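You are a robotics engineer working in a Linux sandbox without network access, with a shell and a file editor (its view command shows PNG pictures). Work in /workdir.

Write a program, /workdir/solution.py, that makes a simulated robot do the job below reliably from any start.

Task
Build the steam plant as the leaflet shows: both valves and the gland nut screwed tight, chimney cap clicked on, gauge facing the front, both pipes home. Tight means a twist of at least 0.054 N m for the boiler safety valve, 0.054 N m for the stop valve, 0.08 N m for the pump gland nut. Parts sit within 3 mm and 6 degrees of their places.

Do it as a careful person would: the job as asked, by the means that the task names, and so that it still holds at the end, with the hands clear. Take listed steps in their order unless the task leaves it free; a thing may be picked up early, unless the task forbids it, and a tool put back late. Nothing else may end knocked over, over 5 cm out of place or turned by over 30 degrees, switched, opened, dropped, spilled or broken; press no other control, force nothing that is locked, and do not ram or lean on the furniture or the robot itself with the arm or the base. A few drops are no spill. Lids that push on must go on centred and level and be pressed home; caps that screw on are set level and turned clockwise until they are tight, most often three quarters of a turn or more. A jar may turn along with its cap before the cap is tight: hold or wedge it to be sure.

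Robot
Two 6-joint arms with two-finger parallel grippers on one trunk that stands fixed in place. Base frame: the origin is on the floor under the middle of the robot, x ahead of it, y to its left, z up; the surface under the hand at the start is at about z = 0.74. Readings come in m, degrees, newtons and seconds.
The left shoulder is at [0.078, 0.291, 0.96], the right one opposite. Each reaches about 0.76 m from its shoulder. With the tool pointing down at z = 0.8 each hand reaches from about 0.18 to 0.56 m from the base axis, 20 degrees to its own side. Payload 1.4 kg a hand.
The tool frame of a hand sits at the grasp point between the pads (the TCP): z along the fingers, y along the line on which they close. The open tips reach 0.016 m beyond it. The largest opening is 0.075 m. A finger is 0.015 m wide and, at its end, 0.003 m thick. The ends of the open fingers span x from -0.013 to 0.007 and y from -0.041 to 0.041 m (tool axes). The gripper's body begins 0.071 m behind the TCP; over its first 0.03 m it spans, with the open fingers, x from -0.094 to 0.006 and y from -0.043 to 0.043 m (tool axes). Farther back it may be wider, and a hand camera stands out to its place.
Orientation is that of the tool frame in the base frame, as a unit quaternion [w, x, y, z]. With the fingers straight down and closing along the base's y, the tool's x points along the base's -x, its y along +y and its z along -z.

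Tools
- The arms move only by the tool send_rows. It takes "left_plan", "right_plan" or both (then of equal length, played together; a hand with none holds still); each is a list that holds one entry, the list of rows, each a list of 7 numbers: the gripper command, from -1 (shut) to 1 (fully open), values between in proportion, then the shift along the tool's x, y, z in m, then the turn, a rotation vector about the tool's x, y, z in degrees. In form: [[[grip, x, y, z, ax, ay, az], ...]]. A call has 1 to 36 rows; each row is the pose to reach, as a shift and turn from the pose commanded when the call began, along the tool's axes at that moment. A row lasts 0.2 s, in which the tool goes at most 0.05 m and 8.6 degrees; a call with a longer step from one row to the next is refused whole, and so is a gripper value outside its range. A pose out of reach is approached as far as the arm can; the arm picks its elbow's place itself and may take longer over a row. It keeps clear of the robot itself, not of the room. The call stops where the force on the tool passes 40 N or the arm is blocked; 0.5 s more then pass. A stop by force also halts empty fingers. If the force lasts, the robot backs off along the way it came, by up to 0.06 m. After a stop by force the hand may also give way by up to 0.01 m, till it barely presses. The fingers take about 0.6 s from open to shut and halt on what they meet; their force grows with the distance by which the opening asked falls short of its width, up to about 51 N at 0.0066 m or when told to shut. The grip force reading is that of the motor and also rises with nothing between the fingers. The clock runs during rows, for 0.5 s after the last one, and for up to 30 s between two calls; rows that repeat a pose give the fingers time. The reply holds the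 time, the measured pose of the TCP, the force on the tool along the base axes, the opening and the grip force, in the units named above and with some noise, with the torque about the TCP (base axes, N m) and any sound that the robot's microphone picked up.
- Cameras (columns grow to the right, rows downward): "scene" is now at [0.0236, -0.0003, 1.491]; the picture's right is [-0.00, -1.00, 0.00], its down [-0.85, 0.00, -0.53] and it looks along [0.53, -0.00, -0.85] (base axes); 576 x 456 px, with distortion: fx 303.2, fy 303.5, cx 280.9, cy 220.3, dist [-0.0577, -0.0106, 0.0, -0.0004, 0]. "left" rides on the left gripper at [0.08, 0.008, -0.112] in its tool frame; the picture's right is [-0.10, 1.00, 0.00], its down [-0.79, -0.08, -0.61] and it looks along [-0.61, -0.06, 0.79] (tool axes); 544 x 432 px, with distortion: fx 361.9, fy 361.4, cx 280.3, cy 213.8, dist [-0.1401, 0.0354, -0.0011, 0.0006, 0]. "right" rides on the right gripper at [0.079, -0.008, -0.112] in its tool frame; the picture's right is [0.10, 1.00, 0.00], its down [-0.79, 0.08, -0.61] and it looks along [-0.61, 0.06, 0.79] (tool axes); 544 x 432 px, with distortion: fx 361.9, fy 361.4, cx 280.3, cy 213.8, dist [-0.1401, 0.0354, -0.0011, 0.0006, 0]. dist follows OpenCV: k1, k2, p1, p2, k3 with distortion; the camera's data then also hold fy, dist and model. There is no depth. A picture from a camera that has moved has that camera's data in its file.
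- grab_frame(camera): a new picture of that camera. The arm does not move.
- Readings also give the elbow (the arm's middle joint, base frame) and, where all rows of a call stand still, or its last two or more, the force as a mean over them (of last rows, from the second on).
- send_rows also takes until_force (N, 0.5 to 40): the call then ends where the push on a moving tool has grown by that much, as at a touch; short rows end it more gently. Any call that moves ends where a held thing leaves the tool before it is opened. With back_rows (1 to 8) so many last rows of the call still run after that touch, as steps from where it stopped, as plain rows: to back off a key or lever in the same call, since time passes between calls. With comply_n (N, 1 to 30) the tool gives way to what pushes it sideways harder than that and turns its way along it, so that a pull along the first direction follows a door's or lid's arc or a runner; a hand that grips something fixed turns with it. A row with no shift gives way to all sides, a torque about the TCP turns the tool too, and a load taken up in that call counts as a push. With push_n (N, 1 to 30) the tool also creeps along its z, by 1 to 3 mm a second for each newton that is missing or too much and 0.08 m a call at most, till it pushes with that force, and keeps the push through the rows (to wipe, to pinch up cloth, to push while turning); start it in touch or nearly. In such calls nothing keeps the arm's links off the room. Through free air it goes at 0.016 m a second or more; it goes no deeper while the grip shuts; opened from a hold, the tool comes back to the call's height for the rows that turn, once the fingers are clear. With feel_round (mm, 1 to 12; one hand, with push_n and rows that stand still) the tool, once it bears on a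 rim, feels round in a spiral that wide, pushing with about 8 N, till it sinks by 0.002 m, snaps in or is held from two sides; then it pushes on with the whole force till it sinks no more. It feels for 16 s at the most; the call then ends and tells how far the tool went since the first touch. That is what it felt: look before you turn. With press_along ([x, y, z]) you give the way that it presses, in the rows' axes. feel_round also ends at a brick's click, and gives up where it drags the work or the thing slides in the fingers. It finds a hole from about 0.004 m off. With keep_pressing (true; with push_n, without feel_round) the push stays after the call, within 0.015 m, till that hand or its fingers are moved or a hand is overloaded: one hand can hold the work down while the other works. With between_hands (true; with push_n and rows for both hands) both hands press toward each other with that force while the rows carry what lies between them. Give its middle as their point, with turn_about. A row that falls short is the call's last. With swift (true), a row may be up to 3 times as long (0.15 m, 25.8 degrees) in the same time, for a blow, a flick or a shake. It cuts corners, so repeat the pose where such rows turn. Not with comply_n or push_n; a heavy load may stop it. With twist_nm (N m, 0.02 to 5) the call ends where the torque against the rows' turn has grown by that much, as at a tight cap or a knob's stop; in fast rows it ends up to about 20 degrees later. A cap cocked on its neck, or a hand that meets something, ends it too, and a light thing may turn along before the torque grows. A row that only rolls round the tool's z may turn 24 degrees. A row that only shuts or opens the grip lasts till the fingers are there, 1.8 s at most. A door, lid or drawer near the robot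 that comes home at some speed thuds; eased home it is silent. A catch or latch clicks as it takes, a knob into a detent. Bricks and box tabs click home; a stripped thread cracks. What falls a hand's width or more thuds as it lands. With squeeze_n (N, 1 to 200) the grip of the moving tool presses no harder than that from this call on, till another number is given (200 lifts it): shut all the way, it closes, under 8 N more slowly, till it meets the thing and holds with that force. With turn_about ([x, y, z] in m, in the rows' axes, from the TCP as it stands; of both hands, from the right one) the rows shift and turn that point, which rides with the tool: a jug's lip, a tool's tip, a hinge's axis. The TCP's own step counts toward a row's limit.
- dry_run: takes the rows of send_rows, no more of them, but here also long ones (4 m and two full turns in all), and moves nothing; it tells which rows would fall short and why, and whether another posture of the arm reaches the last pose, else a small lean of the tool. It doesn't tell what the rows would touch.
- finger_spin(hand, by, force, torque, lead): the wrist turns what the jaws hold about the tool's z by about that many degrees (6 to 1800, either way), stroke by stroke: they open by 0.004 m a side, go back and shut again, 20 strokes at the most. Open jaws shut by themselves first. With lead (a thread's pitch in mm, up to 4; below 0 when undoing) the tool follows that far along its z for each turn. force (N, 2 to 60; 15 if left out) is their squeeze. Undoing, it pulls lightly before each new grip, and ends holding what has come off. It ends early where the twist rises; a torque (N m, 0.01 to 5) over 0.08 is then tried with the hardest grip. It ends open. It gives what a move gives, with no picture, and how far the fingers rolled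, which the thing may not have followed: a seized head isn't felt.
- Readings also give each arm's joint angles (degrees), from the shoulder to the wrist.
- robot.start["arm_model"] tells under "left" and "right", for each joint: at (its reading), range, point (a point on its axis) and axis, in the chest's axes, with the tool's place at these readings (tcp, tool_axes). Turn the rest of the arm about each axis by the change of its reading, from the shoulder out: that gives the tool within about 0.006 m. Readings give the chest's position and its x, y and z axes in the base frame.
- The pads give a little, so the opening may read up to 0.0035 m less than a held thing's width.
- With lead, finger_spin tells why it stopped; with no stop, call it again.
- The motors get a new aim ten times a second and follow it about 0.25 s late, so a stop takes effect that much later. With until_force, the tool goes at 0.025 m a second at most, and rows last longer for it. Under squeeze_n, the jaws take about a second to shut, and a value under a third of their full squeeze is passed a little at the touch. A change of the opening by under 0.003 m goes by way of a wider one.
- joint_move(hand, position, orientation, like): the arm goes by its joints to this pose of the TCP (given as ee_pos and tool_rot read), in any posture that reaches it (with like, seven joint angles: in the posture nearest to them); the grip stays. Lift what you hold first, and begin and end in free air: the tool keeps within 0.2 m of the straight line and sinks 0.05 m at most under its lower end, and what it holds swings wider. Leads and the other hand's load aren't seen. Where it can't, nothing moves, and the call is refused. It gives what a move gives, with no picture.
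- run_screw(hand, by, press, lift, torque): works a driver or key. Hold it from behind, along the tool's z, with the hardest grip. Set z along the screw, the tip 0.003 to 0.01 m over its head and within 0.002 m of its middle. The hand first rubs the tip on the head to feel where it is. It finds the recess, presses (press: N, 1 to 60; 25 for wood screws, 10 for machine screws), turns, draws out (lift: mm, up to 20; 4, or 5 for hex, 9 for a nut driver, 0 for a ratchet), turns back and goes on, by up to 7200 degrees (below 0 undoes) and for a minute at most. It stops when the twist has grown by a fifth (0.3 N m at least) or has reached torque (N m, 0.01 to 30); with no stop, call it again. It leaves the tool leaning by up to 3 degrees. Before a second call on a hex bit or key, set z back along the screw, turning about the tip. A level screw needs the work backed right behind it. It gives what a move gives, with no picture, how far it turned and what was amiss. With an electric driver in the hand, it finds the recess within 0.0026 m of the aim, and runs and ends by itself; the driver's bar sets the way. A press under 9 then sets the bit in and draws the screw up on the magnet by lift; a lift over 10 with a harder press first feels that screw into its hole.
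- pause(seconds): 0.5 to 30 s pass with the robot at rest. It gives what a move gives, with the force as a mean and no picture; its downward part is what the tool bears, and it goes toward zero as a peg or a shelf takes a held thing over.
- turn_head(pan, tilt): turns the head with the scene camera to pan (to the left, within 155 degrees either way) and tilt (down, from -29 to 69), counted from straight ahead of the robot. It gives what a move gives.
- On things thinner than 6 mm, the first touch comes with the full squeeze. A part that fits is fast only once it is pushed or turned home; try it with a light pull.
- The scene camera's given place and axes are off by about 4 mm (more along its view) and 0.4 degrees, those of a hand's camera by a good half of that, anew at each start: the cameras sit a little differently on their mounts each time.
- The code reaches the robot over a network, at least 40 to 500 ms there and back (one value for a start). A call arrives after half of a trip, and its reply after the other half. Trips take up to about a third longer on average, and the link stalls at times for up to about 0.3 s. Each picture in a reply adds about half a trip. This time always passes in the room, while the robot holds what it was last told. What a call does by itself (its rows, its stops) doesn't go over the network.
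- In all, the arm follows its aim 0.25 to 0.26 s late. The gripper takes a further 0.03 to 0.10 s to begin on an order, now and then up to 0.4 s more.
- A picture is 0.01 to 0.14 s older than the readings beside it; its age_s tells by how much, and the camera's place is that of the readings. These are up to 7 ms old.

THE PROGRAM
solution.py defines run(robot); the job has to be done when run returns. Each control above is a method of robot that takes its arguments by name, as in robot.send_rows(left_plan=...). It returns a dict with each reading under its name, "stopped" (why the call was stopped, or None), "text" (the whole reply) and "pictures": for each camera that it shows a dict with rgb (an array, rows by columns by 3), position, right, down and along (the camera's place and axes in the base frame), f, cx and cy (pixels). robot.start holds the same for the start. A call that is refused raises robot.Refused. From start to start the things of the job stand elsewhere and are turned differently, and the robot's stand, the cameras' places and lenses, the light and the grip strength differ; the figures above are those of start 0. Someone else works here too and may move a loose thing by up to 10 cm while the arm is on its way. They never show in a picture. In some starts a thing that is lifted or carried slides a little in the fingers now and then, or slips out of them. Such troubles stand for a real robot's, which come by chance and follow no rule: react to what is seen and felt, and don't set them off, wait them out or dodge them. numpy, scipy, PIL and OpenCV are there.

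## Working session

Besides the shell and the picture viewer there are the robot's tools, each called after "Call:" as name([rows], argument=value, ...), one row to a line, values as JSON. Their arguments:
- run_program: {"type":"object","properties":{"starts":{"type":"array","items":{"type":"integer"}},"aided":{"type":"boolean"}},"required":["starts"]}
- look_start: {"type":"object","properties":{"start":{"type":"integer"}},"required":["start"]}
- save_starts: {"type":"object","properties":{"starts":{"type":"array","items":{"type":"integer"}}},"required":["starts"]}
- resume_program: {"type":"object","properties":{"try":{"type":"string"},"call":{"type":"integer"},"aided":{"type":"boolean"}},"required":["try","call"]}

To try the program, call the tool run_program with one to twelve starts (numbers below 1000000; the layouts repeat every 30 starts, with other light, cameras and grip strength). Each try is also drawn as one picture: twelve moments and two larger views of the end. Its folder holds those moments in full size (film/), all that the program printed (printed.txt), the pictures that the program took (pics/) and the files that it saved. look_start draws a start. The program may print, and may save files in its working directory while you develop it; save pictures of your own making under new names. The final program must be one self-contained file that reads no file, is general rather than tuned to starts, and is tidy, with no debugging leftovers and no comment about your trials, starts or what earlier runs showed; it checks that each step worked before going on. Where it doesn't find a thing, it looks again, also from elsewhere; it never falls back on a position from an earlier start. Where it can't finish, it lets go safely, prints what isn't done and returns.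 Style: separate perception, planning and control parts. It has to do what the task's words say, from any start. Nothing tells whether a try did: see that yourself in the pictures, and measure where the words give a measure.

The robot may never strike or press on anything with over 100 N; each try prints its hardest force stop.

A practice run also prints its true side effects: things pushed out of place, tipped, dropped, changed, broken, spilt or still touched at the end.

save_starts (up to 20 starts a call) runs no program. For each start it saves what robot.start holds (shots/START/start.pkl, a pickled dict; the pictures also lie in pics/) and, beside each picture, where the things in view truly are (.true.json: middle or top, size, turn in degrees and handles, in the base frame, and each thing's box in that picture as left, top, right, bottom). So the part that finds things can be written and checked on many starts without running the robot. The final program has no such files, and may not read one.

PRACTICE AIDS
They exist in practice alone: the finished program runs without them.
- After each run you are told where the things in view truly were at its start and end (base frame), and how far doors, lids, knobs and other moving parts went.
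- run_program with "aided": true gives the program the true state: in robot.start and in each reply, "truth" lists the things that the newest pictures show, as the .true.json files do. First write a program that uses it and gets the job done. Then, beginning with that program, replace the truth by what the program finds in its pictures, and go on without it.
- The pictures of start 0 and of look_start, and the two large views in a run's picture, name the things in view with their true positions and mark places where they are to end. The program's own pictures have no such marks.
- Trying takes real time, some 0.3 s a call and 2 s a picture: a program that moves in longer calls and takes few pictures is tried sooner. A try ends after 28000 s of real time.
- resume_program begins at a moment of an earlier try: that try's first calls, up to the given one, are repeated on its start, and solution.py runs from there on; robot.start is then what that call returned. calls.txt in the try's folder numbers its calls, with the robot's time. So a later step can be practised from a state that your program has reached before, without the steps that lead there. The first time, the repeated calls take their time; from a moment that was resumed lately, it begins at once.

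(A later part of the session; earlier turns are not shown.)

```bash
cd /workdir; cat src/44_skills.py
```

```text
# =============================================================================
# Control: picking, placing and fastening
# =============================================================================

STIR_ROWS, STIR_RADIUS, STIR_SWING, STIR_FORCE = 20, 1.5 * MM, 3.5 * DEG, 2.5
SLIDE_FORCE, SLIDE_STEP, LONG_ENTRY = 1.2, 8 * MM, 15 * MM
NUDGE_FORCE = 1.2
STROKE_TURNS = np.arange(96, -97, -8) * DEG
SCREW_GAP, GAP_DOUBT, THREAD_LEAD = 0.8 * MM, 0.6 * MM, MM / (2 * np.pi)
SAFE_SLIP, OVERTURN = 5 * MM, 500 * DEG
RUNNING_SQUEEZE, TIGHT_SQUEEZE, IDLE_TWIST = 14, 28, 0.05


def stirred(poses, point, radius, swing):
    """The poses with a circling and a swinging about the upright through a point laid over them."""
    rows = np.arange(len(poses))
    fade = np.minimum(rows[::-1] / 3, 1)
    circle = radius * fade * np.exp(2j * np.pi * rows / 9)
    yaws = swing * fade * np.sin(np.pi * rows / 2)
    return np.array([shift(step.real, step.imag) @ turn(UP, yaw, carry(tool, point)) @ tool
                     for step, yaw, tool in zip(circle, yaws, poses)])


def nudge(watcher, kind):
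    """Rights a part that hangs askew in its well: the shut fingertips bear on its head and draw it to the middle."""
    pilot, scene = watcher.pilot, watcher.scene
    body = scene.parts[kind.name]
    head, home = (carry(place, UP * kind.shape.high[2]) for place in (body.world, scene.seat_of(kind)))
    middle = np.r_[(home + 0.2 * (home - head))[:2], head[2]]
    plan = plan_nudge(Space(scene, [body]), pilot.rig.hands, [head + 0.05 * UP, head, middle, middle + 0.05 * UP])
    if plan is None:
        raise Lost(f"there is no way to right the {kind.name}")
    hand, (above, touching, drawn, clear) = plan
    pilot.make_room(hand, plan[1])
    pilot.go(hand, hand.model.solve(above), 0)
    watcher.look(hand)
    try:
        hand.move(shift(z=8 * MM) @ touching)
        hand.settle(shift(z=5 * MM) @ touching, MM, FINGERTIPS)
        hand.bear(np.array([touching] * 3 + [*straight(touching, drawn, 1.5 * MM), drawn, drawn]),
                  NUDGE_FORCE, FINGERTIPS)
    finally:
        hand.head_for(clear)
    watcher.confirm(kind, [])


class Transfer:
    """Carries out one leg of a part's route."""

    def __init__(self, watcher, kind, leg):
        self.watcher, self.pilot, self.scene = watcher, watcher.pilot, watcher.scene
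        self.kind, self.leg, self.hand, self.station = kind, leg, leg.hand, leg.station
        self.body = self.scene.parts[kind.name]
        self.entry = self.station.entry
        self.rim = kind.rim if self.station.final else self.entry
        self.thread, self.shy = np.array([kind.thread, kind.shy]) * MM * self.station.final
        self.observer, self.is_at, self.is_in, self.has_touched = None, None, False, False
        self.attempted = self.body.world @ leg.pick

    def run(self):
        captive = self.scene.is_captive(self.body)
        if captive:
            self.resume()
        else:
            if not self.hand.load:
                self.pick()
            self.bring()
        self.has_touched = self.station.final
        self.insert() if self.entry else self.press(1.0)
        self.is_in = True
        if self.thread:
            self.screw(captive)
        if self.shy:
            self.hand.move(self.goal(self.shy))
            self.hand.settle(self.goal(self.shy), MM, self.foot)
        if self.station.final:
            self.scene.fastened.add(self.kind.name)
        self.release()
        if self.station.final:
            self.confirm()

    def abandon(self, lost):
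        """Takes the hand out after a mishap: up with its load, or else open and back."""
        hand = self.hand
        if hand.load and not (lost or self.is_in):
            rise = self.rim + HOVER - self.offset[2]
            if rise > 3 * MM and np.hypot(*self.offset[:2]) < 30 * MM:
                hand.head_for(shift(z=rise) @ hand.pose)
        elif hand.load or self.is_at:
            self.release()

    # Where things are

    def respin(self, place, like):
        return spun_like(place, like) if self.kind.symmetry == ROUND else place

    @property
    def target(self):
        place = self.station.place
        return self.scene.seat_like(self.kind, place) if self.station.final else place

    def goal(self, height=0.0):
        """The tool's pose that holds the part at a height over its station."""
        return shift(z=height) @ self.target @ inverse(self.body.local)

    def swung(self, angle, height):
        """The tool's pose in the planned grasp, swung about the part's axis."""
        return shift(z=height) @ self.target @ turn(UP, angle) @ self.leg.put

    @property
    def foot(self):
        return self.body.local[:3, 3]

    @property
    def offset(self):
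        """How high the part is over its station, and how far aside where it enters."""
        miss = (self.body.world - self.target)[:3]
        return miss[:, 3] + max(self.entry - miss[2, 3], 0) * miss[:, 2] * [1, 1, 0]

    def is_sunk(self):
        depth, aside = self.entry - self.offset[2], np.hypot(*self.offset[:2])
        return ((4 * MM if self.entry > LONG_ENTRY else 2.2 * MM) < depth < self.entry + 3 * MM
                and aside < np.interp(depth, (7 * MM, 14 * MM), (4.5 * MM, 8 * MM)))

    def is_tighter(self, tool, planned, opening):
        """Whether the hand has markedly less room in a pose than in the one that was planned."""
        model, space = self.hand.model, Space(self.scene, [self.body])
        now, before = crowding(space, model, np.array([tool, planned]), gripper_cloud(model, opening))
        return now > before + 1.5 and differ(tool, planned, 2 * MM, 2 * DEG)

    def measure(self, slack, earlier=()):
        """Finds out how the part lies in the jaws; deep in a well, only where the hand is."""
        self.hand.check_hold()
        if self.station.final and self.kind.well and self.offset[2] < self.kind.well * MM / 2:
            return [self.watcher.look(self.hand)]
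        base = self.scene.base_of(self.kind) if self.station.final else None
        views = self.watcher.measure(self.hand, self.observer, base, slack if self.observer else slack / 2, earlier)
        self.body.local = self.respin(self.body.local, inverse(self.leg.put))
        if self.body.quality < 0.35 and not self.is_sunk():
            raise Unseen(f"the {self.body.name} is not seen in the hand")
        if not self.is_in and differ(self.leg.put, inverse(self.body.local), 6 * MM, 10 * DEG):
            self.attempted = None
            raise Trouble(f"the {self.body.name} has shifted in the jaws")
        return views

    # The steps

    def take_hold(self, grip, planned):
        """Closes the jaws on the part, which was planned to be at a pose, looking at it on the way."""
        hand, body = self.hand, self.body
        opening = open_for(self.leg.width, self.leg.origin.play)

        def grasp(back=0.0):
            return self.respin(body.local, planned) @ grip @ shift(z=-back)

        def sight(is_near):
            self.watcher.sight(hand, body, is_near)
            if differ(planned @ grip, grasp(), 9 * MM, 8 * DEG) or self.is_tighter(grasp(), planned @ grip, opening):
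                self.attempted = None
                raise Trouble(f"the {body.name} lies otherwise than planned")

        start = stand_off(self.pilot.space(), hand, grasp(BACK_OFF), gripper_cloud(hand.model, opening))
        self.pilot.make_room(hand, np.array([start, grasp(), shift(z=self.leg.origin.lift) @ grasp()]))
        self.pilot.go(hand, hand.model.solve(start), opening)
        sight(False)
        self.is_at = self.leg.origin
        hand.move(grasp(BACK_OFF), 0.7)
        sight(True)
        del self.watcher.sights[body.name]
        hand.move(grasp(BACK_OFF - 10 * MM))
        hand.settle(grasp(BACK_OFF - 10 * MM), 2.5 * MM)
        hand.move(grasp(7 * MM))
        hand.move(grasp())
        hand.settle(grasp(), 1.2 * MM)
        held = inverse(hand.pose) @ body.local
        hand.grip(0)
        if not hand.holds(self.leg.width):
            raise Lost(f"the jaws missed the {body.name}")
        body.local, body.parent = self.respin(held, inverse(self.leg.put)), hand.frame
        hand.load, hand.load_width, hand.lead_samples = body, self.leg.width, 0

    def pick(self):
        """Takes the part and lifts it: out of a holder or seat along its own axis."""
        way = self.body.local[:3, 2] if self.leg.origin.lift > LIFT and self.body.local[2, 2] > 0.85 else UP
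        self.take_hold(self.leg.pick, self.body.local)
        self.scene.fastened.discard(self.kind.name)
        lifted = shift(*(way * self.leg.origin.lift)) @ self.hand.pose
        self.hand.head_for(lifted)
        if (lifted - self.hand.pose)[2, 3] > 5 * MM:
            self.hand.head_for(lifted)

    def resume(self):
        """Takes hold of a part that has caught on its seat, to go on fastening it."""
        self.attempted = self.station.place @ self.leg.put
        self.take_hold(self.leg.put, self.target)
        self.is_at, self.is_in = self.station, True
        self.post_observer()
        self.measure(2)

    def post(self, observer, eyes=()):
        """Brings a hand to where it sees the part go in; with eyes, from another side than theirs."""
        hand, hover = self.hand, self.goal(self.rim + HOVER)
        tools = [hover, self.goal(), self.goal() @ shift(z=-0.09), self.goal(0.06) @ shift(z=-BACK_OFF)]
        if self.thread:
            tools += [self.swung(angle, 0) for angle in self.stroke_range()[::3]]
        path = hand.model.solve(np.array(tools))
        marks = carry(shift(z=self.rim + 3 * MM) @ self.target, thinned(self.kind.shape.skin, 8 * MM))
        hiding = self.scene.bodies([self.body]) + arm_bodies(hand.model, path[0], hand.opening)
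        if eyes:
            return self.pilot.post(observer, marks, hiding, eyes=eyes)
        return self.pilot.post(observer, marks, hiding, path, eyes=[carry(hover, hand.model.mount[:3, 3])],
                               along=hover[:3, 1])

    def post_observer(self):
        """Has the other hand watch, or else keep out of the way."""
        other = self.pilot.rig.other(self.hand)
        self.observer = other if self.post(other) else None
        if not self.observer:
            self.pilot.park(other)

    def check_base(self, views):
        """Looks closer at the part that this one goes onto, if the pictures do not bear it out."""
        base = self.scene.base_of(self.kind)
        outlines = [Outline(view, base, self.scene.bodies()) for view in views]
        if base in self.scene.seated and sum(map(len, outlines)) > 40 and edge_support(outlines) < LEAST_SIGHT:
            if not self.watcher.confirm(KINDS[base.name], views):
                self.attempted = None
                raise Trouble(f"the {base.name} has left its seat")
            self.post_observer()
            self.measure(1)

    def triangulate(self, views):
        """Measures with the observer's picture from a second side, if the hand's own does not show the foot."""
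        foot, observer = self.body.world[:3, 3], self.observer
        if observer and len(views) > 1 and not views[0].contains(views[0].project(foot)):
            if self.post(observer, [views[1].world[:3, 3]]):
                second = self.watcher.look(observer)
                self.post_observer()
                self.measure(1, [second] * second.is_placed)

    def bring(self):
        """Carries the part to above its station, with the other hand watching."""
        self.attempted = self.station.place @ self.leg.put
        self.body.local = self.respin(self.body.local, inverse(self.leg.put))
        self.post_observer()
        self.hand.check_hold()
        if self.pilot.go(self.hand, self.hand.model.solve(self.goal(self.rim + HOVER))) or not self.observer:
            self.post_observer()
        self.is_at = self.station
        views = self.measure(2)
        if self.station.final:
            self.check_base(views)
        if self.entry:
            self.triangulate(views)
        if self.is_tighter(self.goal(), self.swung(0, 0), open_for(self.leg.width, self.station.play)):
            self.attempted = None
            raise Trouble(f"the {self.body.name} is held otherwise than planned")

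    def touch_down(self):
        hand, entry = self.hand, self.entry
        if self.offset[2] < entry + 2 * MM:
            hand.head_for(shift(z=entry + 6 * MM - self.offset[2]) @ hand.pose)
        if self.offset[2] > self.rim + 9 * MM > entry + 9 * MM:
            hand.move(self.goal(self.rim + 3 * MM))
        hand.move(self.goal(entry + 7 * MM))
        hand.move(self.goal(entry + 3 * MM))
        hand.settle(self.goal(entry + 2.5 * MM), 1.5 * MM, self.foot, tries=2)
        hand.bear(np.array([self.goal(entry - 1.5 * MM)] * 3), 1.0, self.foot)

    def stir(self, centre):
        """Rubs the part about on the rim of its station, so that it may find its way in."""
        poses = [shift(*centre) @ self.goal(min(self.offset[2], self.entry))] * STIR_ROWS
        self.hand.bear(stirred(poses, self.foot, STIR_RADIUS, STIR_SWING),
                       np.minimum(np.arange(STIR_ROWS) / 8, 1) * STIR_FORCE, self.foot, 0.5 * (self.entry > LONG_ENTRY))

    def slide(self):
        """Lowers the part through a long bore, a step at a time. Returns whether it followed."""
        while self.offset[2] > LONG_ENTRY:
            top = self.offset[2]
            poses = [self.goal(height) for height in np.linspace(top - 2 * MM, top - SLIDE_STEP, 5)]
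            self.hand.bear(stirred(poses, self.foot, MM, 0), SLIDE_FORCE / 2, self.foot, 1.0)
            if self.offset[2] > top - 0.4 * SLIDE_STEP:
                return False
        return True

    def press(self, force):
        """Slides the part down, presses it onto its station and eases off."""
        gentle, clicks = min(force, SLIDE_FORCE), self.pilot.rig.clicks
        heights = np.linspace(self.offset[2], self.shy, int(abs(self.offset[2] - self.shy) / (3 * MM)) + 3)
        poses = np.array([self.goal(height) for height in np.r_[heights, np.full(7, self.shy)]])
        forces = np.r_[np.full(len(heights), gentle), np.linspace(gentle, force, 5), force, force]
        with contextlib.suppress(Blocked):
            self.hand.bear(stirred(poses, self.foot, MM, 1.5 * DEG) if self.entry else poses, forces, self.foot,
                           0.4 * (self.entry > LONG_ENTRY))
            if force > gentle:
                self.hand.bear(poses[-2:], [force / 2, gentle], self.foot)
        if self.kind.clicks and self.station.final and self.pilot.rig.clicks > clicks:
            self.scene.fastened.add(self.kind.name)

    def insert(self):
        """Works the part down into its station: till it clicks, is home, or rests on its thread."""
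        kind, seating = self.kind, self.station.final and not self.shy
        force, centre, allowed = kind.press if seating else SLIDE_FORCE, np.zeros(3), 1.3 * MM
        for attempt in range(9):
            if not self.is_sunk():
                if attempt % 3 == 0 or np.hypot(*self.offset[:2]) > 4.5 * MM:
                    self.touch_down()
                    centre = np.zeros(3)
                self.stir(centre)
            pressing = self.is_sunk() and not self.thread and self.slide()
            if pressing:
                self.press(force)
                if seating and kind.clicks and (self.scene.is_fast(kind) or force > 2 * kind.press):
                    return
                force += 0.4 * kind.press * (seating and kind.clicks)
            self.measure(0.4 if self.is_sunk() else 1)
            is_down = self.offset[2] < self.thread + self.shy + allowed and np.hypot(*self.offset[:2]) < 2.5 * MM
            if is_down and not (seating and kind.clicks):
                return
            allowed = min(allowed + 0.4 * MM * pressing, SEAT_SHIFT)
            centre = np.clip(centre - 0.7 * self.offset * [1, 1, 0], -4 * MM, 4 * MM)
        raise Trouble(f"the {self.body.name} does not go in")

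    def stroke_range(self):
        """The turns about the part's axis, highest first, through which the hand can swing freely."""
        model, middle = self.hand.model, len(STROKE_TURNS) // 2
        tools = np.array([self.swung(angle, 0) for angle in STROKE_TURNS])
        room = self.pilot.space().room(tools, gripper_cloud(model, open_for(self.leg.width)))
        angles = model.solve(tools)
        free = (model.leeway(angles) > 4 * DEG) & (model.elbow_leeway(angles) > 0.7 * STEADY_ELBOW) & (room > 2 * MM)
        free |= (STROKE_TURNS <= 0) & (STROKE_TURNS > -self.station.stroke)
        runs = np.cumsum(~free)
        return STROKE_TURNS[free & (runs == runs[middle])]

    def regrip(self, swing, start, gap, squeeze, look):
        """Opens the jaws, swings them back to the start of a stroke and shuts them on the part again."""
        hand = self.hand
        hand.relax()
        hand.grip(open_for(self.leg.width))
        angles = np.linspace(swing, start, int(abs(start - swing) / ROW_TURN) + 2)
        tools = np.array([self.swung(angle, gap) for angle in angles])
        hand.follow(hand.solve(tools), 1.0)
        if look:
            self.watcher.look(hand)
        if hand.settle(tools[-1], 1.2 * MM, tries=5) > 4 * MM:
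            raise Trouble(f"the jaws do not get back to the {self.body.name}")
        hand.grip(0, squeeze)
        self.body.local = self.respin(inverse(hand.pose) @ shift(z=gap) @ self.target, inverse(self.leg.put))

    def stroke(self, length, gap, force):
        """Turns the part clockwise and follows it down its thread, by gap at the most."""
        axis = self.body.world[:3, 3]
        poses = [shift(z=-min(angle * THREAD_LEAD, gap)) @ turn(UP, -angle, axis) @ self.hand.pose
                 for angle in np.linspace(0, length, int(length / ROW_TURN) + 2)[1:]]
        self.hand.bear(np.array(poses), force, self.foot)

    def screw(self, resumed):
        """Runs the part down in long strokes, then turns on in short ones till the jaws slip on it."""
        turns, short = self.stroke_range(), 2 * SAFE_SLIP / self.leg.width
        start, swing, needed = 0.0, None, IDLE_TWIST + 1.3 * self.kind.twist
        self.hand.grip(0, RUNNING_SQUEEZE)
        for attempt in range(3):
            gap, doubt = (min(self.offset[2], self.thread), GAP_DOUBT) if resumed else (self.thread, 0)
            twists = [0, 0, 0]
            while gap + doubt > -OVERTURN * THREAD_LEAD and np.median(twists[-3:]) < needed:
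                length = np.clip((gap - doubt) / THREAD_LEAD, short, turns[0] - turns[-1])
                squeeze = RUNNING_SQUEEZE if length > short else TIGHT_SQUEEZE + 8 * attempt
                if swing is not None:
                    last, start = start, np.clip(length / 2, turns[-1] + length, turns[0])
                    self.regrip(swing, start, max(gap, 0), squeeze, abs(start - last) > 10 * DEG)
                length = min(length, start - turns[-1])
                self.stroke(length, max(gap, 0), 1.5 * (swing is None))
                twists.append(self.hand.twist * (squeeze > RUNNING_SQUEEZE))
                gap, swing = gap - length * THREAD_LEAD, start - length
            self.hand.relax()
            self.measure(2)
            if self.offset[2] < SCREW_GAP and (np.median(twists[-3:]) > needed or attempt == 2):
                return
            resumed = True
        raise Trouble(f"the {self.body.name} does not screw down")

    def release(self):
        """Lets go and draws back: along the fingers, but straight up out of a well."""
        hand, body, play = self.hand, self.body, self.is_at.play if self.is_at else JAW_PLAY
        with contextlib.suppress(Trouble):
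            hand.relax()
        self.scene.detach(body)
        if self.is_in and self.station.final and self.kind.is_fastener:
            body.local = shift(z=np.clip(self.offset[2], 0, self.thread)) @ self.target
        hand.load, opening = None, open_for(self.leg.width, play)
        hand.grip(opening)
        if hand.opening < opening - 0.8 * MM:
            hand.grip(hand.opening - MM)
        back, up = hand.pose @ shift(z=-BACK_OFF), shift(z=BACK_OFF) @ hand.pose
        hand.head_for(up if play < JAW_PLAY or hand.reaches(up) > hand.reaches(back) else back)
        self.is_at = None
        hand.head_for(stand_off(Space(self.scene, [body]), hand, hand.pose, gripper_cloud(hand.model, opening)), 0.7)

    def confirm(self):
        watcher, kind = self.watcher, self.kind
        if not watcher.confirm(kind, [watcher.look(eye) for eye in (self.hand, self.observer) if eye]):
            raise (Trouble if self.body.quality > LEAST_SIGHT else Lost)(f"the {kind.name} is not on its seat")
```

```bash
cd /workdir; cat src/42_pilot.py; cat src/50_job.py
```

```text
# =============================================================================
# Control: moving about and looking
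# =============================================================================

# Poses of the left tool (x, y, z, heading, pitch); the right one mirrors them.
PARK = (0.22, 0.5, 1.02, 50, 10)
SURVEY = [(0.30, 0.20, 1.0, -20, 12), (0.25, 0.36, 0.98, 15, -5), (0.24, 0.12, 0.97, -45, -5),
          (0.44, 0.14, 0.98, -30, 22), (0.40, 0.17, 0.97, 50, 12), (0.46, 0.38, 1.0, 10, 22),
          (0.37, 0.50, 0.97, -65, 10)]
SURVEY_CHANGES = [(0, 0, 0, 0, 0), (0, 0.04, 0.02, -10, 6), (0.01, -0.04, 0, 10, 8)]
WORK_AREA = (0.2, -0.62), (0.86, 0.7)
SEARCH_ORDER = ("boiler", "firebox", "tank", "pump", "wide pipe", "narrow pipe", "lid", "chimney", "ram",
                "gauge", "burner", "strainer", "cap", "gland nut", "stop valve", "safety valve")
LEAST_SIGHT, FAIR_SIGHT = 0.42, 0.66
WIDE_WAYS, NARROW_WAYS = ((1, 0), (0.55, 0), (1, 60)), ((0.55, 200), (0.28, 400))
HOLD_SHIFT, HOLD_TURN = np.array([1.5, 0.8, 1.5]) * MM, np.array([1.5, 3, 2]) * DEG
PADS = np.array([0, 0, 8]) * MM
SEAT_SHIFT, SEAT_TURN = 2.3 * MM, 4 * DEG


def posture(hand, spot):
    x, y, z, yaw, pitch = spot
    sign = 1 if hand.side == "left" else -1
    return hand.model.solve(pose(tool_rotation(sign * yaw * DEG, pitch * DEG), (x, sign * y, z)))


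def stand_off(space, hand, near, cloud):
    """The pose from which a pose near a grasp is best approached, and to which the hand draws back."""
    options = [shift(z=up) @ near @ shift(z=-back)
               for up, back in ((0, 0.06), (0.03, 0.03), (0.06, 0), (0, 0.03), (0.03, 0), (0, 0.01))]

    def worth(option):
        angles = hand.model.solve(option)
        return sum(min(spare, 0) for spare in (
            space.room(straight(near, option), cloud).min() - 10 * MM, space.forearm_gap(hand.model, angles) - 10 * MM,
            stand_gap(hand.model, option) - STAND_GAP, hand.model.leeway(angles) - DEG))

    return max(options, key=worth)


def is_same(one, other):
    return one.name == other.name and np.linalg.norm(one.middle - other.middle) < 15 * MM


def mishaps(kind):
    """How a part may stand beside its seat: tilted, up on its pins, or swung about one; in a well, hung askew."""
    if kind.well:
        hung = shift(z=5.5 * MM) @ turn(Y_AXIS, 19 * DEG, 4 * MM * UP)
        return [turn(UP, yaw * DEG) @ hung for yaw in range(0, 360, 30)]
    sides = [sign * axis for axis in (X_AXIS, Y_AXIS) for sign in (1, -1)]
    places = [shift(z=3 * MM) @ turn(side, 8 * DEG) for side in sides]
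    places += [shift(*(6 * MM * side + min(kind.entry, 8) * MM * UP)) for side in sides]
    if kind.symmetry != ROUND:
        places += [turn(UP, yaw * DEG, share * kind.shape.high[1] * Y_AXIS)
                   for yaw in (10, -10, 20, -20, 30, -30) for share in (0, 0.85, -0.85)]
    return places


class Pilot:
    """Takes the arms from place to place, clear of the scene and of each other."""

    def __init__(self, rig, scene):
        self.rig, self.scene = rig, scene

    def carried(self, hand):
        return [body for body in self.scene.parts.values() if hand.frame in body.chain()]

    def space(self):
        return Space(self.scene, [body for hand in self.rig.hands for body in self.carried(hand)])

    def clouds(self, hand, opening):
        """Points on the gripper, at its widest, and on its load; and points between its fingers."""
        widest = max(hand.opening, opening or 0)
        loads = [carry(inverse(hand.pose) @ body.world, thinned(body.shape.skin, 5 * MM))
                 for body in self.carried(hand)]
        return np.vstack([gripper_cloud(hand.model, widest), *loads]), swept_fingers(0, widest)

    def drive(self, hand, path, pace, opening, space):
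        """Travels a path. The jaws move on the way, unless they would sweep near something."""
        is_late = opening is not None and abs(opening - hand.opening) > 2 * MM and space.measure(
            hand.model.tool(path[:len(path) // 2 + 1:2]), swept_fingers(hand.opening, opening))[0].min() < 5 * MM
        hand.travel(path, pace, None if is_late else opening)
        if is_late:
            hand.grip(opening)

    def try_go(self, hand, goal, opening=None, ways=WIDE_WAYS):
        other, space = self.rig.other(hand), self.space()
        if arm_gap(hand.model, goal, other.model, other.angles) < ARM_GAP / 2:
            return False
        for berth, detours in ways:
            path = plan_path(space, hand.model, hand.angles, goal, self.clouds(hand, opening),
                             other.model, other.angles, LOADED_CRUISE if hand.load else CRUISE, berth, detours)
            if path is not None:
                with contextlib.suppress(Blocked):
                    self.drive(hand, path, np.sqrt(berth) * (0.7 if hand.load else 1.0), opening, space)
                    return True
                break
        return False

    def work_free(self, hand, opening=None):
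        """Draws an empty hand back from what it is about to touch, and narrows its jaws to an opening."""
        def is_free():
            return hand.load or self.space().room(hand.pose[None], solid_cloud(hand.model, hand.opening))[0] > 2 * MM

        if not is_free():
            hand.head_for(stand_off(self.space(), hand, hand.pose, gripper_cloud(hand.model, hand.opening)))
        if opening is not None and opening < hand.opening and is_free():
            hand.grip(opening)

    def go(self, hand, goal, opening=None):
        """Gets to a posture, if need be by a narrow way. Returns whether the other arm had to be parked."""
        if self.try_go(hand, goal, opening):
            return False
        other = self.rig.other(hand)
        self.work_free(other)
        self.work_free(hand, opening)
        self.try_go(other, posture(other, PARK))
        if not self.try_go(hand, goal, opening, WIDE_WAYS + NARROW_WAYS):
            raise Trouble(f"no clear path for the {hand.side} arm")
        return True

    def make_room(self, hand, tools):
        """Parks the other arm if it is near any of the poses that a hand is about to take."""
        other = self.rig.other(hand)
        if arm_gap(hand.model, hand.model.solve(tools), other.model, other.angles).min() < 1.5 * ARM_GAP:
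            self.park(other)

    def park(self, hand):
        self.go(hand, posture(hand, PARK))

    def post(self, hand, marks, hiding, other_path=(), **wishes):
        """Brings a hand to where its camera shows the marks. Returns whether it got there."""
        other = self.rig.other(hand)
        goal = plan_view(self.space(), hand, marks, hiding, other.model, [other.angles, *other_path], **wishes)
        return goal is not None and self.try_go(hand, goal, WIDEST)


class Watcher:
    """Takes the pictures that keep the scene true."""

    def __init__(self, pilot):
        self.pilot, self.rig, self.scene = pilot, pilot.rig, pilot.scene
        self.doubted, self.sights, self.surveys = [], {}, 0

    def look(self, hand, loose=None):
        """A picture from a hand, placed by what it shows. If that fails, a second one is taken."""
        for is_last in False, True:
            view = hand.look()
            if self.scene.register(view) or loose and self.scene.register(view, loose):
                hand.anchor(view)
            if view.is_placed or is_last:
                return view
            self.rig.call("pause", seconds=1)

    def survey(self):
        """Pictures of the whole table, from both hands and the head; each time from a little elsewhere."""
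        views, change = [], np.array(SURVEY_CHANGES[self.surveys % len(SURVEY_CHANGES)])
        self.surveys += 1
        for hand in self.rig.hands:
            for spot in SURVEY:
                goal = posture(hand, spot + change)
                if hand.model.leeway(goal) > 0 and self.pilot.try_go(hand, goal, 0):
                    views.append(self.look(hand))
            self.pilot.park(hand)
        for pan in (20, -20):
            views.append(self.rig.overview(pan, 50))
            self.scene.register(views[-1])
        return views

    def find_parts(self, names, views, area=WORK_AREA):
        for name in names:
            self.scene.parts.pop(name, None)
        finder = Finder(self.scene, views, *area)
        phantoms = [one for one, other in itertools.combinations(self.doubted, 2)
                    if one.name in names and is_same(one, other)]
        for body in [*self.scene.parts.values(), *phantoms]:
            finder.exclude(body)
        for name in sorted(names, key=SEARCH_ORDER.index):
            body = finder.find(KINDS[name])
            if body:
                self.scene.note(body)
                self.sights[name] = list(views)
                finder.exclude(body)

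    def take_stock(self):
        """Surveys the table, and searches for the loose parts that are not surely where they were."""
        views, parts = self.survey(), self.scene.parts
        loose = [body for body in parts.values() if body.parent is None and not self.scene.near_seat(body)]
        judge = loose and Judge(self.scene, views)
        rated = by_quality(judge.best_of(KINDS[body.name], [body.local]) for body in loose)
        for body in rated:
            self.scene.note(body)
            self.sights[body.name] = views
        unsure = {body.name: body for body in rated if body.quality < SURE_QUALITY}
        self.find_parts([name for name in KINDS if name in unsure or name not in parts], views)
        for name, body in unsure.items():
            self.scene.note(by_quality([body, parts.get(name)])[0])

    def refit(self, body, views):
        """Fits a part that stands on the plant to pictures, and rates it."""
        body.loosen_about(body.local[:3, 3], information(2.5 * MM, 4 * DEG))
        outlines, _ = fit([(view, body) for view in views], [body],
                          [other for other in self.scene.bodies() if other.name != body.name])
        body.quality = edge_support(outlines.values())
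        return body

    def refind(self, body, views):
        """A copy of a resting part, fitted to pictures."""
        if not self.scene.near_seat(body):
            return Judge(self.scene, views).follow(body)
        return self.refit(Body(body.name, body.shape, body.local), views)

    def sight(self, hand, body, is_shaded=False):
        """Refits a resting part to a new picture, and to earlier ones if they agree.

        A poor fit is doubted once, unless the hand is so near that it shades the part."""
        view = self.look(hand, body)
        earlier = [other for other in self.sights.pop(body.name, []) if other.is_placed and view.is_placed]
        earlier = earlier and best_views(earlier, body, neighbours(body, self.scene.bodies()), 2)
        found = self.refind(body, [view, *earlier])
        if earlier and found.quality < SURE_QUALITY:
            alone = self.refind(body, [view])
            if alone.quality > found.quality + 0.12:
                found, earlier = alone, []
        body.local, body.quality = found.local, found.quality
        is_new = not self.scene.near_seat(body) and not any(is_same(body, other) for other in self.doubted)
        if body.quality < (FAIR_SIGHT if is_new and not is_shaded else LEAST_SIGHT):
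            self.doubted.append(copy.copy(body))
            raise Lost(f"the {body.name} is not where it was")
        self.sights[body.name] = [view, *earlier]

    def find_in_hand(self, body, views, slack):
        """Fits a held part to pictures; unless it looks right, tries how it may have slid, swung or spun."""
        expected, down = body.local, -views[0].tool.world[2, :3] * [1, 0, 1]
        places = [shift(*(drop * MM * down)) @ turn(Y_AXIS, swing * DEG, PADS) @ expected
                  for drop in (0, 4, 8, 12, 17) for swing in (0, 12, -12, 25, -25)]
        if KINDS[body.name].symmetry != ROUND:
            places += [expected @ turn(UP, spin * DEG) for spin in (13, -13)]
            places += [turn(X_AXIS, roll * DEG, PADS) @ expected for roll in (7, -7, 14, -14)]
        trials = []
        for place in places:
            body.local, scale = place, 2 if trials else slack
            body.loosen_about(np.zeros(3), information(scale * HOLD_SHIFT, scale * HOLD_TURN))
            outlines, _ = fit([(view, body) for view in views], [body], self.scene.bodies(), (6, 4, 2, 1))
            support, count = edge_support(outlines.values()), sum(map(len, outlines.values()))
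            trials.append(((support - 0.4) * count + (0 if trials else 10 + 0.06 * count / slack),
                           body.local, body.prior, body.info))
            if len(trials) == 1 and support > 0.55 + 0.08 * slack:
                break
        _, body.local, body.prior, body.info = max(trials, key=lambda trial: trial[0])

    def measure(self, hand, observer, base=None, slack=1.0, earlier=()):
        """Fits the hand's load, the hand and the part's base to pictures from the hands."""
        body, views = hand.load, [*(self.look(eye) for eye in (hand, observer) if eye), *earlier]
        body.parent = views[0].tool
        self.find_in_hand(body, views, slack)
        free = [body, *views]
        if base in self.scene.seated:
            free.append(base.loosen(information(0.5 * MM, 0.5 * DEG), KINDS[base.name].seat_pose))
        pairs = [(view, body) for view in views] + [p for view in views for p in self.scene.landmarks(view)]
        outlines, _ = fit(pairs, free, self.scene.bodies(), (1.5, 1, 0.7))
        hand.anchor(views[0])
        body.parent = hand.frame
        body.quality = edge_support(outlines[view, body] for view in views)
        return views

    def shows_seated(self, kind, views):
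        """Whether pictures show a part on its seat. It is left at the pose that they show."""
        body = self.scene.parts[kind.name]
        seat = self.scene.seat_like(kind, body.world)

        def better(best, places, by):
            rival = by_quality(self.refit(Body(kind.name, kind.shape, place), views) for place in places)[0]
            return rival if best is None or rival.quality > best.quality + by else best

        best = better(better(None, [seat], 0), [body.world], 0.03)
        if best.quality < LEAST_QUALITY:
            best = better(best, [seat @ mishap for mishap in mishaps(kind)], 0.12)
            best = better(best, [best.local], 0.02)
        self.scene.detach(body)
        body.local, body.quality = best.local, best.quality
        miss = twist_between(self.scene.seat_like(kind, body.world), body.world)
        return (body.quality > LEAST_SIGHT and np.linalg.norm(miss[:3]) < SEAT_SHIFT
                and np.linalg.norm(miss[3:]) < SEAT_TURN)

    def close_ups(self, kind):
        """Pictures of a part's seat from two sides."""
        marks = carry(self.scene.seat_of(kind), thinned(kind.shape.skin, 8 * MM))
        marks = marks[marks[:, 2] > marks[:, 2].max() - 15 * MM] if kind.well else marks
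        hiding, views = self.scene.bodies([self.scene.parts.get(kind.name)]), []
        for hand in [hand for hand in self.rig.hands * 2 if not hand.load]:
            if len(views) < 2 and self.pilot.post(hand, marks, hiding + self.rig.other(hand).bodies(),
                                                  eyes=[view.world[:3, 3] for view in views],
                                                  slope=(70 if kind.well else 35) * DEG):
                views.append(self.look(hand))
        return views

    def confirm(self, kind, views):
        """Notes a part as seated if these pictures, or else close-ups, show it so."""
        views = [view for view in views if view.is_placed]
        if views and self.shows_seated(kind, views) or self.shows_seated(kind, views + self.close_ups(kind)):
            self.scene.attach(kind)
        return self.scene.is_seated(kind)

    def review(self, skipped=()):
        """Checks that the parts which can be seen are still on their seats."""
        self.rig.has_knocked = False
        kinds = [kind for kind in KINDS.values() if self.scene.is_seated(kind)]
        views = [view for kind in kinds if kind.name in ("boiler", "pump") for view in self.close_ups(kind)]
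        for kind in kinds:
            if kind.name not in (*ENCLOSED, *skipped) and self.scene.board in self.scene.base_of(kind).chain():
                self.confirm(kind, views)

    def look_around(self, body):
        """Pictures of the table around where a part was, from the head and from both hands, kept high over it."""
        spot, around = body.middle, np.arange(12) * np.pi / 6
        marks = np.c_[spot[:2] + 0.1 * np.c_[np.cos(around), np.sin(around)], np.full(12, BOARD_TOP + 0.02)]
        views = []
        for hand in sorted(self.rig.hands, key=lambda hand: -hand.model.base[1, 3] * spot[1])[::-1]:
            for slope in 75 * DEG, 45 * DEG:
                eyes = [view.world[:3, 3] for view in views]
                if self.pilot.post(hand, marks, self.scene.seated, eyes=eyes, slope=slope,
                                   headroom=2 * body.shape.radius):
                    views.append(self.look(hand))
            self.pilot.park(hand)
        views.append(self.rig.overview(heading(spot) / DEG, 50))
        self.scene.register(views[-1])
        return views

    def find_again(self, kind):
        """Looks for a part around where it last was, then on its seat, then all over the table."""
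        name, parts, boiler = kind.name, self.scene.parts, KINDS["boiler"]
        last, views, found, is_home = parts.get(name), [], [], False

        def search(area):
            self.find_parts([name], views, area)
            return by_quality(found + [parts.pop(name, None)])

        if last:
            views = self.look_around(last)
            if self.scene.is_seated(boiler) and np.linalg.norm((last.middle - parts["boiler"].middle)[:2]) < 0.08:
                views += self.close_ups(boiler)
            found = search((last.middle[:2] - 0.16, last.middle[:2] + 0.16))
        if last and self.scene.near_seat(last) and not (found and found[0].quality > 0.8):
            parts[name] = last
            is_home = self.shows_seated(kind, self.close_ups(kind))
            if is_home or last.quality > LEAST_QUALITY:
                last.quality += COLOUR_CREDIT
                found = by_quality(found + [last])
        if not found or found[0].quality < SURE_QUALITY:
            if found:
                parts[name] = found[0]
            views += self.survey()
            found = search(WORK_AREA)
        if not found:
            self.doubted = []
            raise Lost(f"the {name} is nowhere to be seen")
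        self.scene.note(found[0])
        if found[0] is last and is_home and self.scene.is_fast(kind):
            self.scene.attach(kind)

# =============================================================================
# The job
# =============================================================================

MOST_LEGS, MOST_DEAD_ENDS, MOST_REPAIRS = 14, 3, 6


def first_look(rig):
    """Parks the arms out of the head's sight and finds the board."""
    for hand in rig.hands:
        hand.find_mount()
        hand.travel([posture(hand, PARK)], opening=0)
    for pan, tilt in (0, 54), (10, 46), (-10, 62):
        scene = Scene.from_overview(rig.overview(pan, tilt))
        if scene:
            return scene
    raise Trouble("the bedplate was not found")


@contextlib.contextmanager
def tolerated():
    """Reports trouble in a step that the job can go on without."""
    try:
        yield
    except Trouble as trouble:
        print(f"trouble: {trouble}")


class Builder:
    """Fits the parts in the leaflet's order, and gets over what goes wrong on the way."""

    def __init__(self, rig):
        self.rig, self.scene = rig, first_look(rig)
        self.pilot = Pilot(rig, self.scene)
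        self.watcher = Watcher(self.pilot)
        self.fitted, self.doubtful = set(), []

    def router(self, kind, barred=()):
        return Router(self.scene, self.rig.hands, kind, barred)

    def carry_out(self, kind, leg, barred):
        """Makes a transfer. If it fails, the hand draws back and the grasp is barred."""
        transfer = Transfer(self.watcher, kind, leg)
        try:
            transfer.run()
        except Trouble as trouble:
            self.rig.has_knocked |= transfer.has_touched
            if transfer.attempted is not None:
                barred.append((leg.hand, transfer.attempted))
            with tolerated():
                transfer.abandon(isinstance(trouble, Lost))
            raise

    def lay_down(self):
        """Empties the hands onto the board."""
        for body in [hand.load for hand in self.rig.hands if hand.load]:
            kind, barred = KINDS[body.name], []
            for _ in range(3):
                leg = body.parent and self.router(kind, barred).way_down(body)
                with tolerated():
                    if leg:
                        self.carry_out(kind, leg, barred)

    def early_leg(self, kind, barred):
        """A transfer that moves a part aside now, if the plant will stand in the way when its turn comes."""
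        self.lay_down()
        body, future = self.scene.parts[kind.name], self.scene.foreseen(kind)
        late = Router(future, self.rig.hands, kind).first_leg(future.parts[kind.name])
        if late and late.cost < 3 * TRANSFER_COST or self.scene.near_seat(body):
            return None
        early = self.router(kind, barred).first_leg(body, future)
        return early if early and (not late or early.cost < late.cost - 1.5) else None

    def next_leg(self, kind, barred):
        """The next transfer on a part's way to its seat; none while an earlier part is off its own."""
        if self.rig.has_knocked:
            self.watcher.review(self.doubtful)
        for _ in range(3):
            if self.missing()[0] == kind.name and self.scene.is_askew(self.scene.parts[kind.name]):
                nudge(self.watcher, kind)
        if self.missing()[0] != kind.name:
            return None
        leg = self.router(kind, barred).first_leg(self.scene.parts[kind.name])
        if leg is None:
            raise Lost(f"there is no way to take the {kind.name} to its seat")
        return leg

    def work_on(self, kind, choose):
        """Makes the transfers that are chosen for a part, and finds it again when it is lost."""
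        barred, dead_ends, lost, dropped = [], 0, kind.name not in self.scene.parts, False
        for _ in range(MOST_LEGS):
            leg = None
            try:
                if lost:
                    self.lay_down()
                    self.watcher.find_again(kind)
                if dropped:
                    self.prepare()
                lost = dropped = False
                leg = not self.scene.is_seated(kind) and choose(kind, barred)
                if not leg:
                    return
                self.carry_out(kind, leg, barred)
            except Trouble as trouble:
                print(f"trouble: {trouble}")
                lost, dropped = lost or isinstance(trouble, (Lost, Unseen)), dropped or isinstance(trouble, Dropped)
                dead_ends += leg is None
            if dead_ends == MOST_DEAD_ENDS:
                return

    def prepare(self):
        """Finds the loose parts, and moves aside those that could not be reached later."""
        self.watcher.take_stock()
        for kind in KINDS.values():
            self.work_on(kind, self.early_leg)
            self.lay_down()

    def fit(self, kind):
        """Fits a part, or puts one right that has been disturbed."""
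        is_repair = kind.name in self.fitted
        self.lay_down()
        if not (is_repair and self.watcher.confirm(kind, []) or self.scene.is_pinned(kind)):
            self.work_on(kind, self.next_leg)
        if self.scene.is_seated(kind):
            self.fitted.add(kind.name)
            self.rig.has_knocked |= is_repair
        elif self.missing()[0] == kind.name:
            self.lay_down()
            body = self.scene.parts.get(kind.name)
            if not (is_repair and body and self.scene.near_seat(body)):
                raise Trouble(f"the {kind.name} could not be fitted")
            self.scene.attach(kind)
            self.doubtful.append(kind.name)

    def build(self):
        """Fits the first part that is missing, till a last look finds none."""
        self.prepare()
        for _ in range(len(KINDS) + 2 * MOST_REPAIRS):
            if not self.missing():
                self.watcher.review(self.doubtful)
            if not self.missing():
                return
            self.fit(KINDS[self.missing()[0]])

    def finish(self):
        """Lets go, draws the arms back and returns the parts that are not surely fitted."""
        self.lay_down()
        for hand in self.rig.hands:
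            with tolerated():
                self.pilot.park(hand)
        return self.doubtful + self.missing()

    def missing(self):
        return [name for name, kind in KINDS.items() if not self.scene.is_seated(kind)]


def run(robot):
    missing = list(KINDS)
    with tolerated():
        builder = Builder(Rig(robot))
        with tolerated():
            builder.build()
        missing = builder.finish()
    print(f"not fitted: {', '.join(missing)}" if missing else "the steam plant is built")
```

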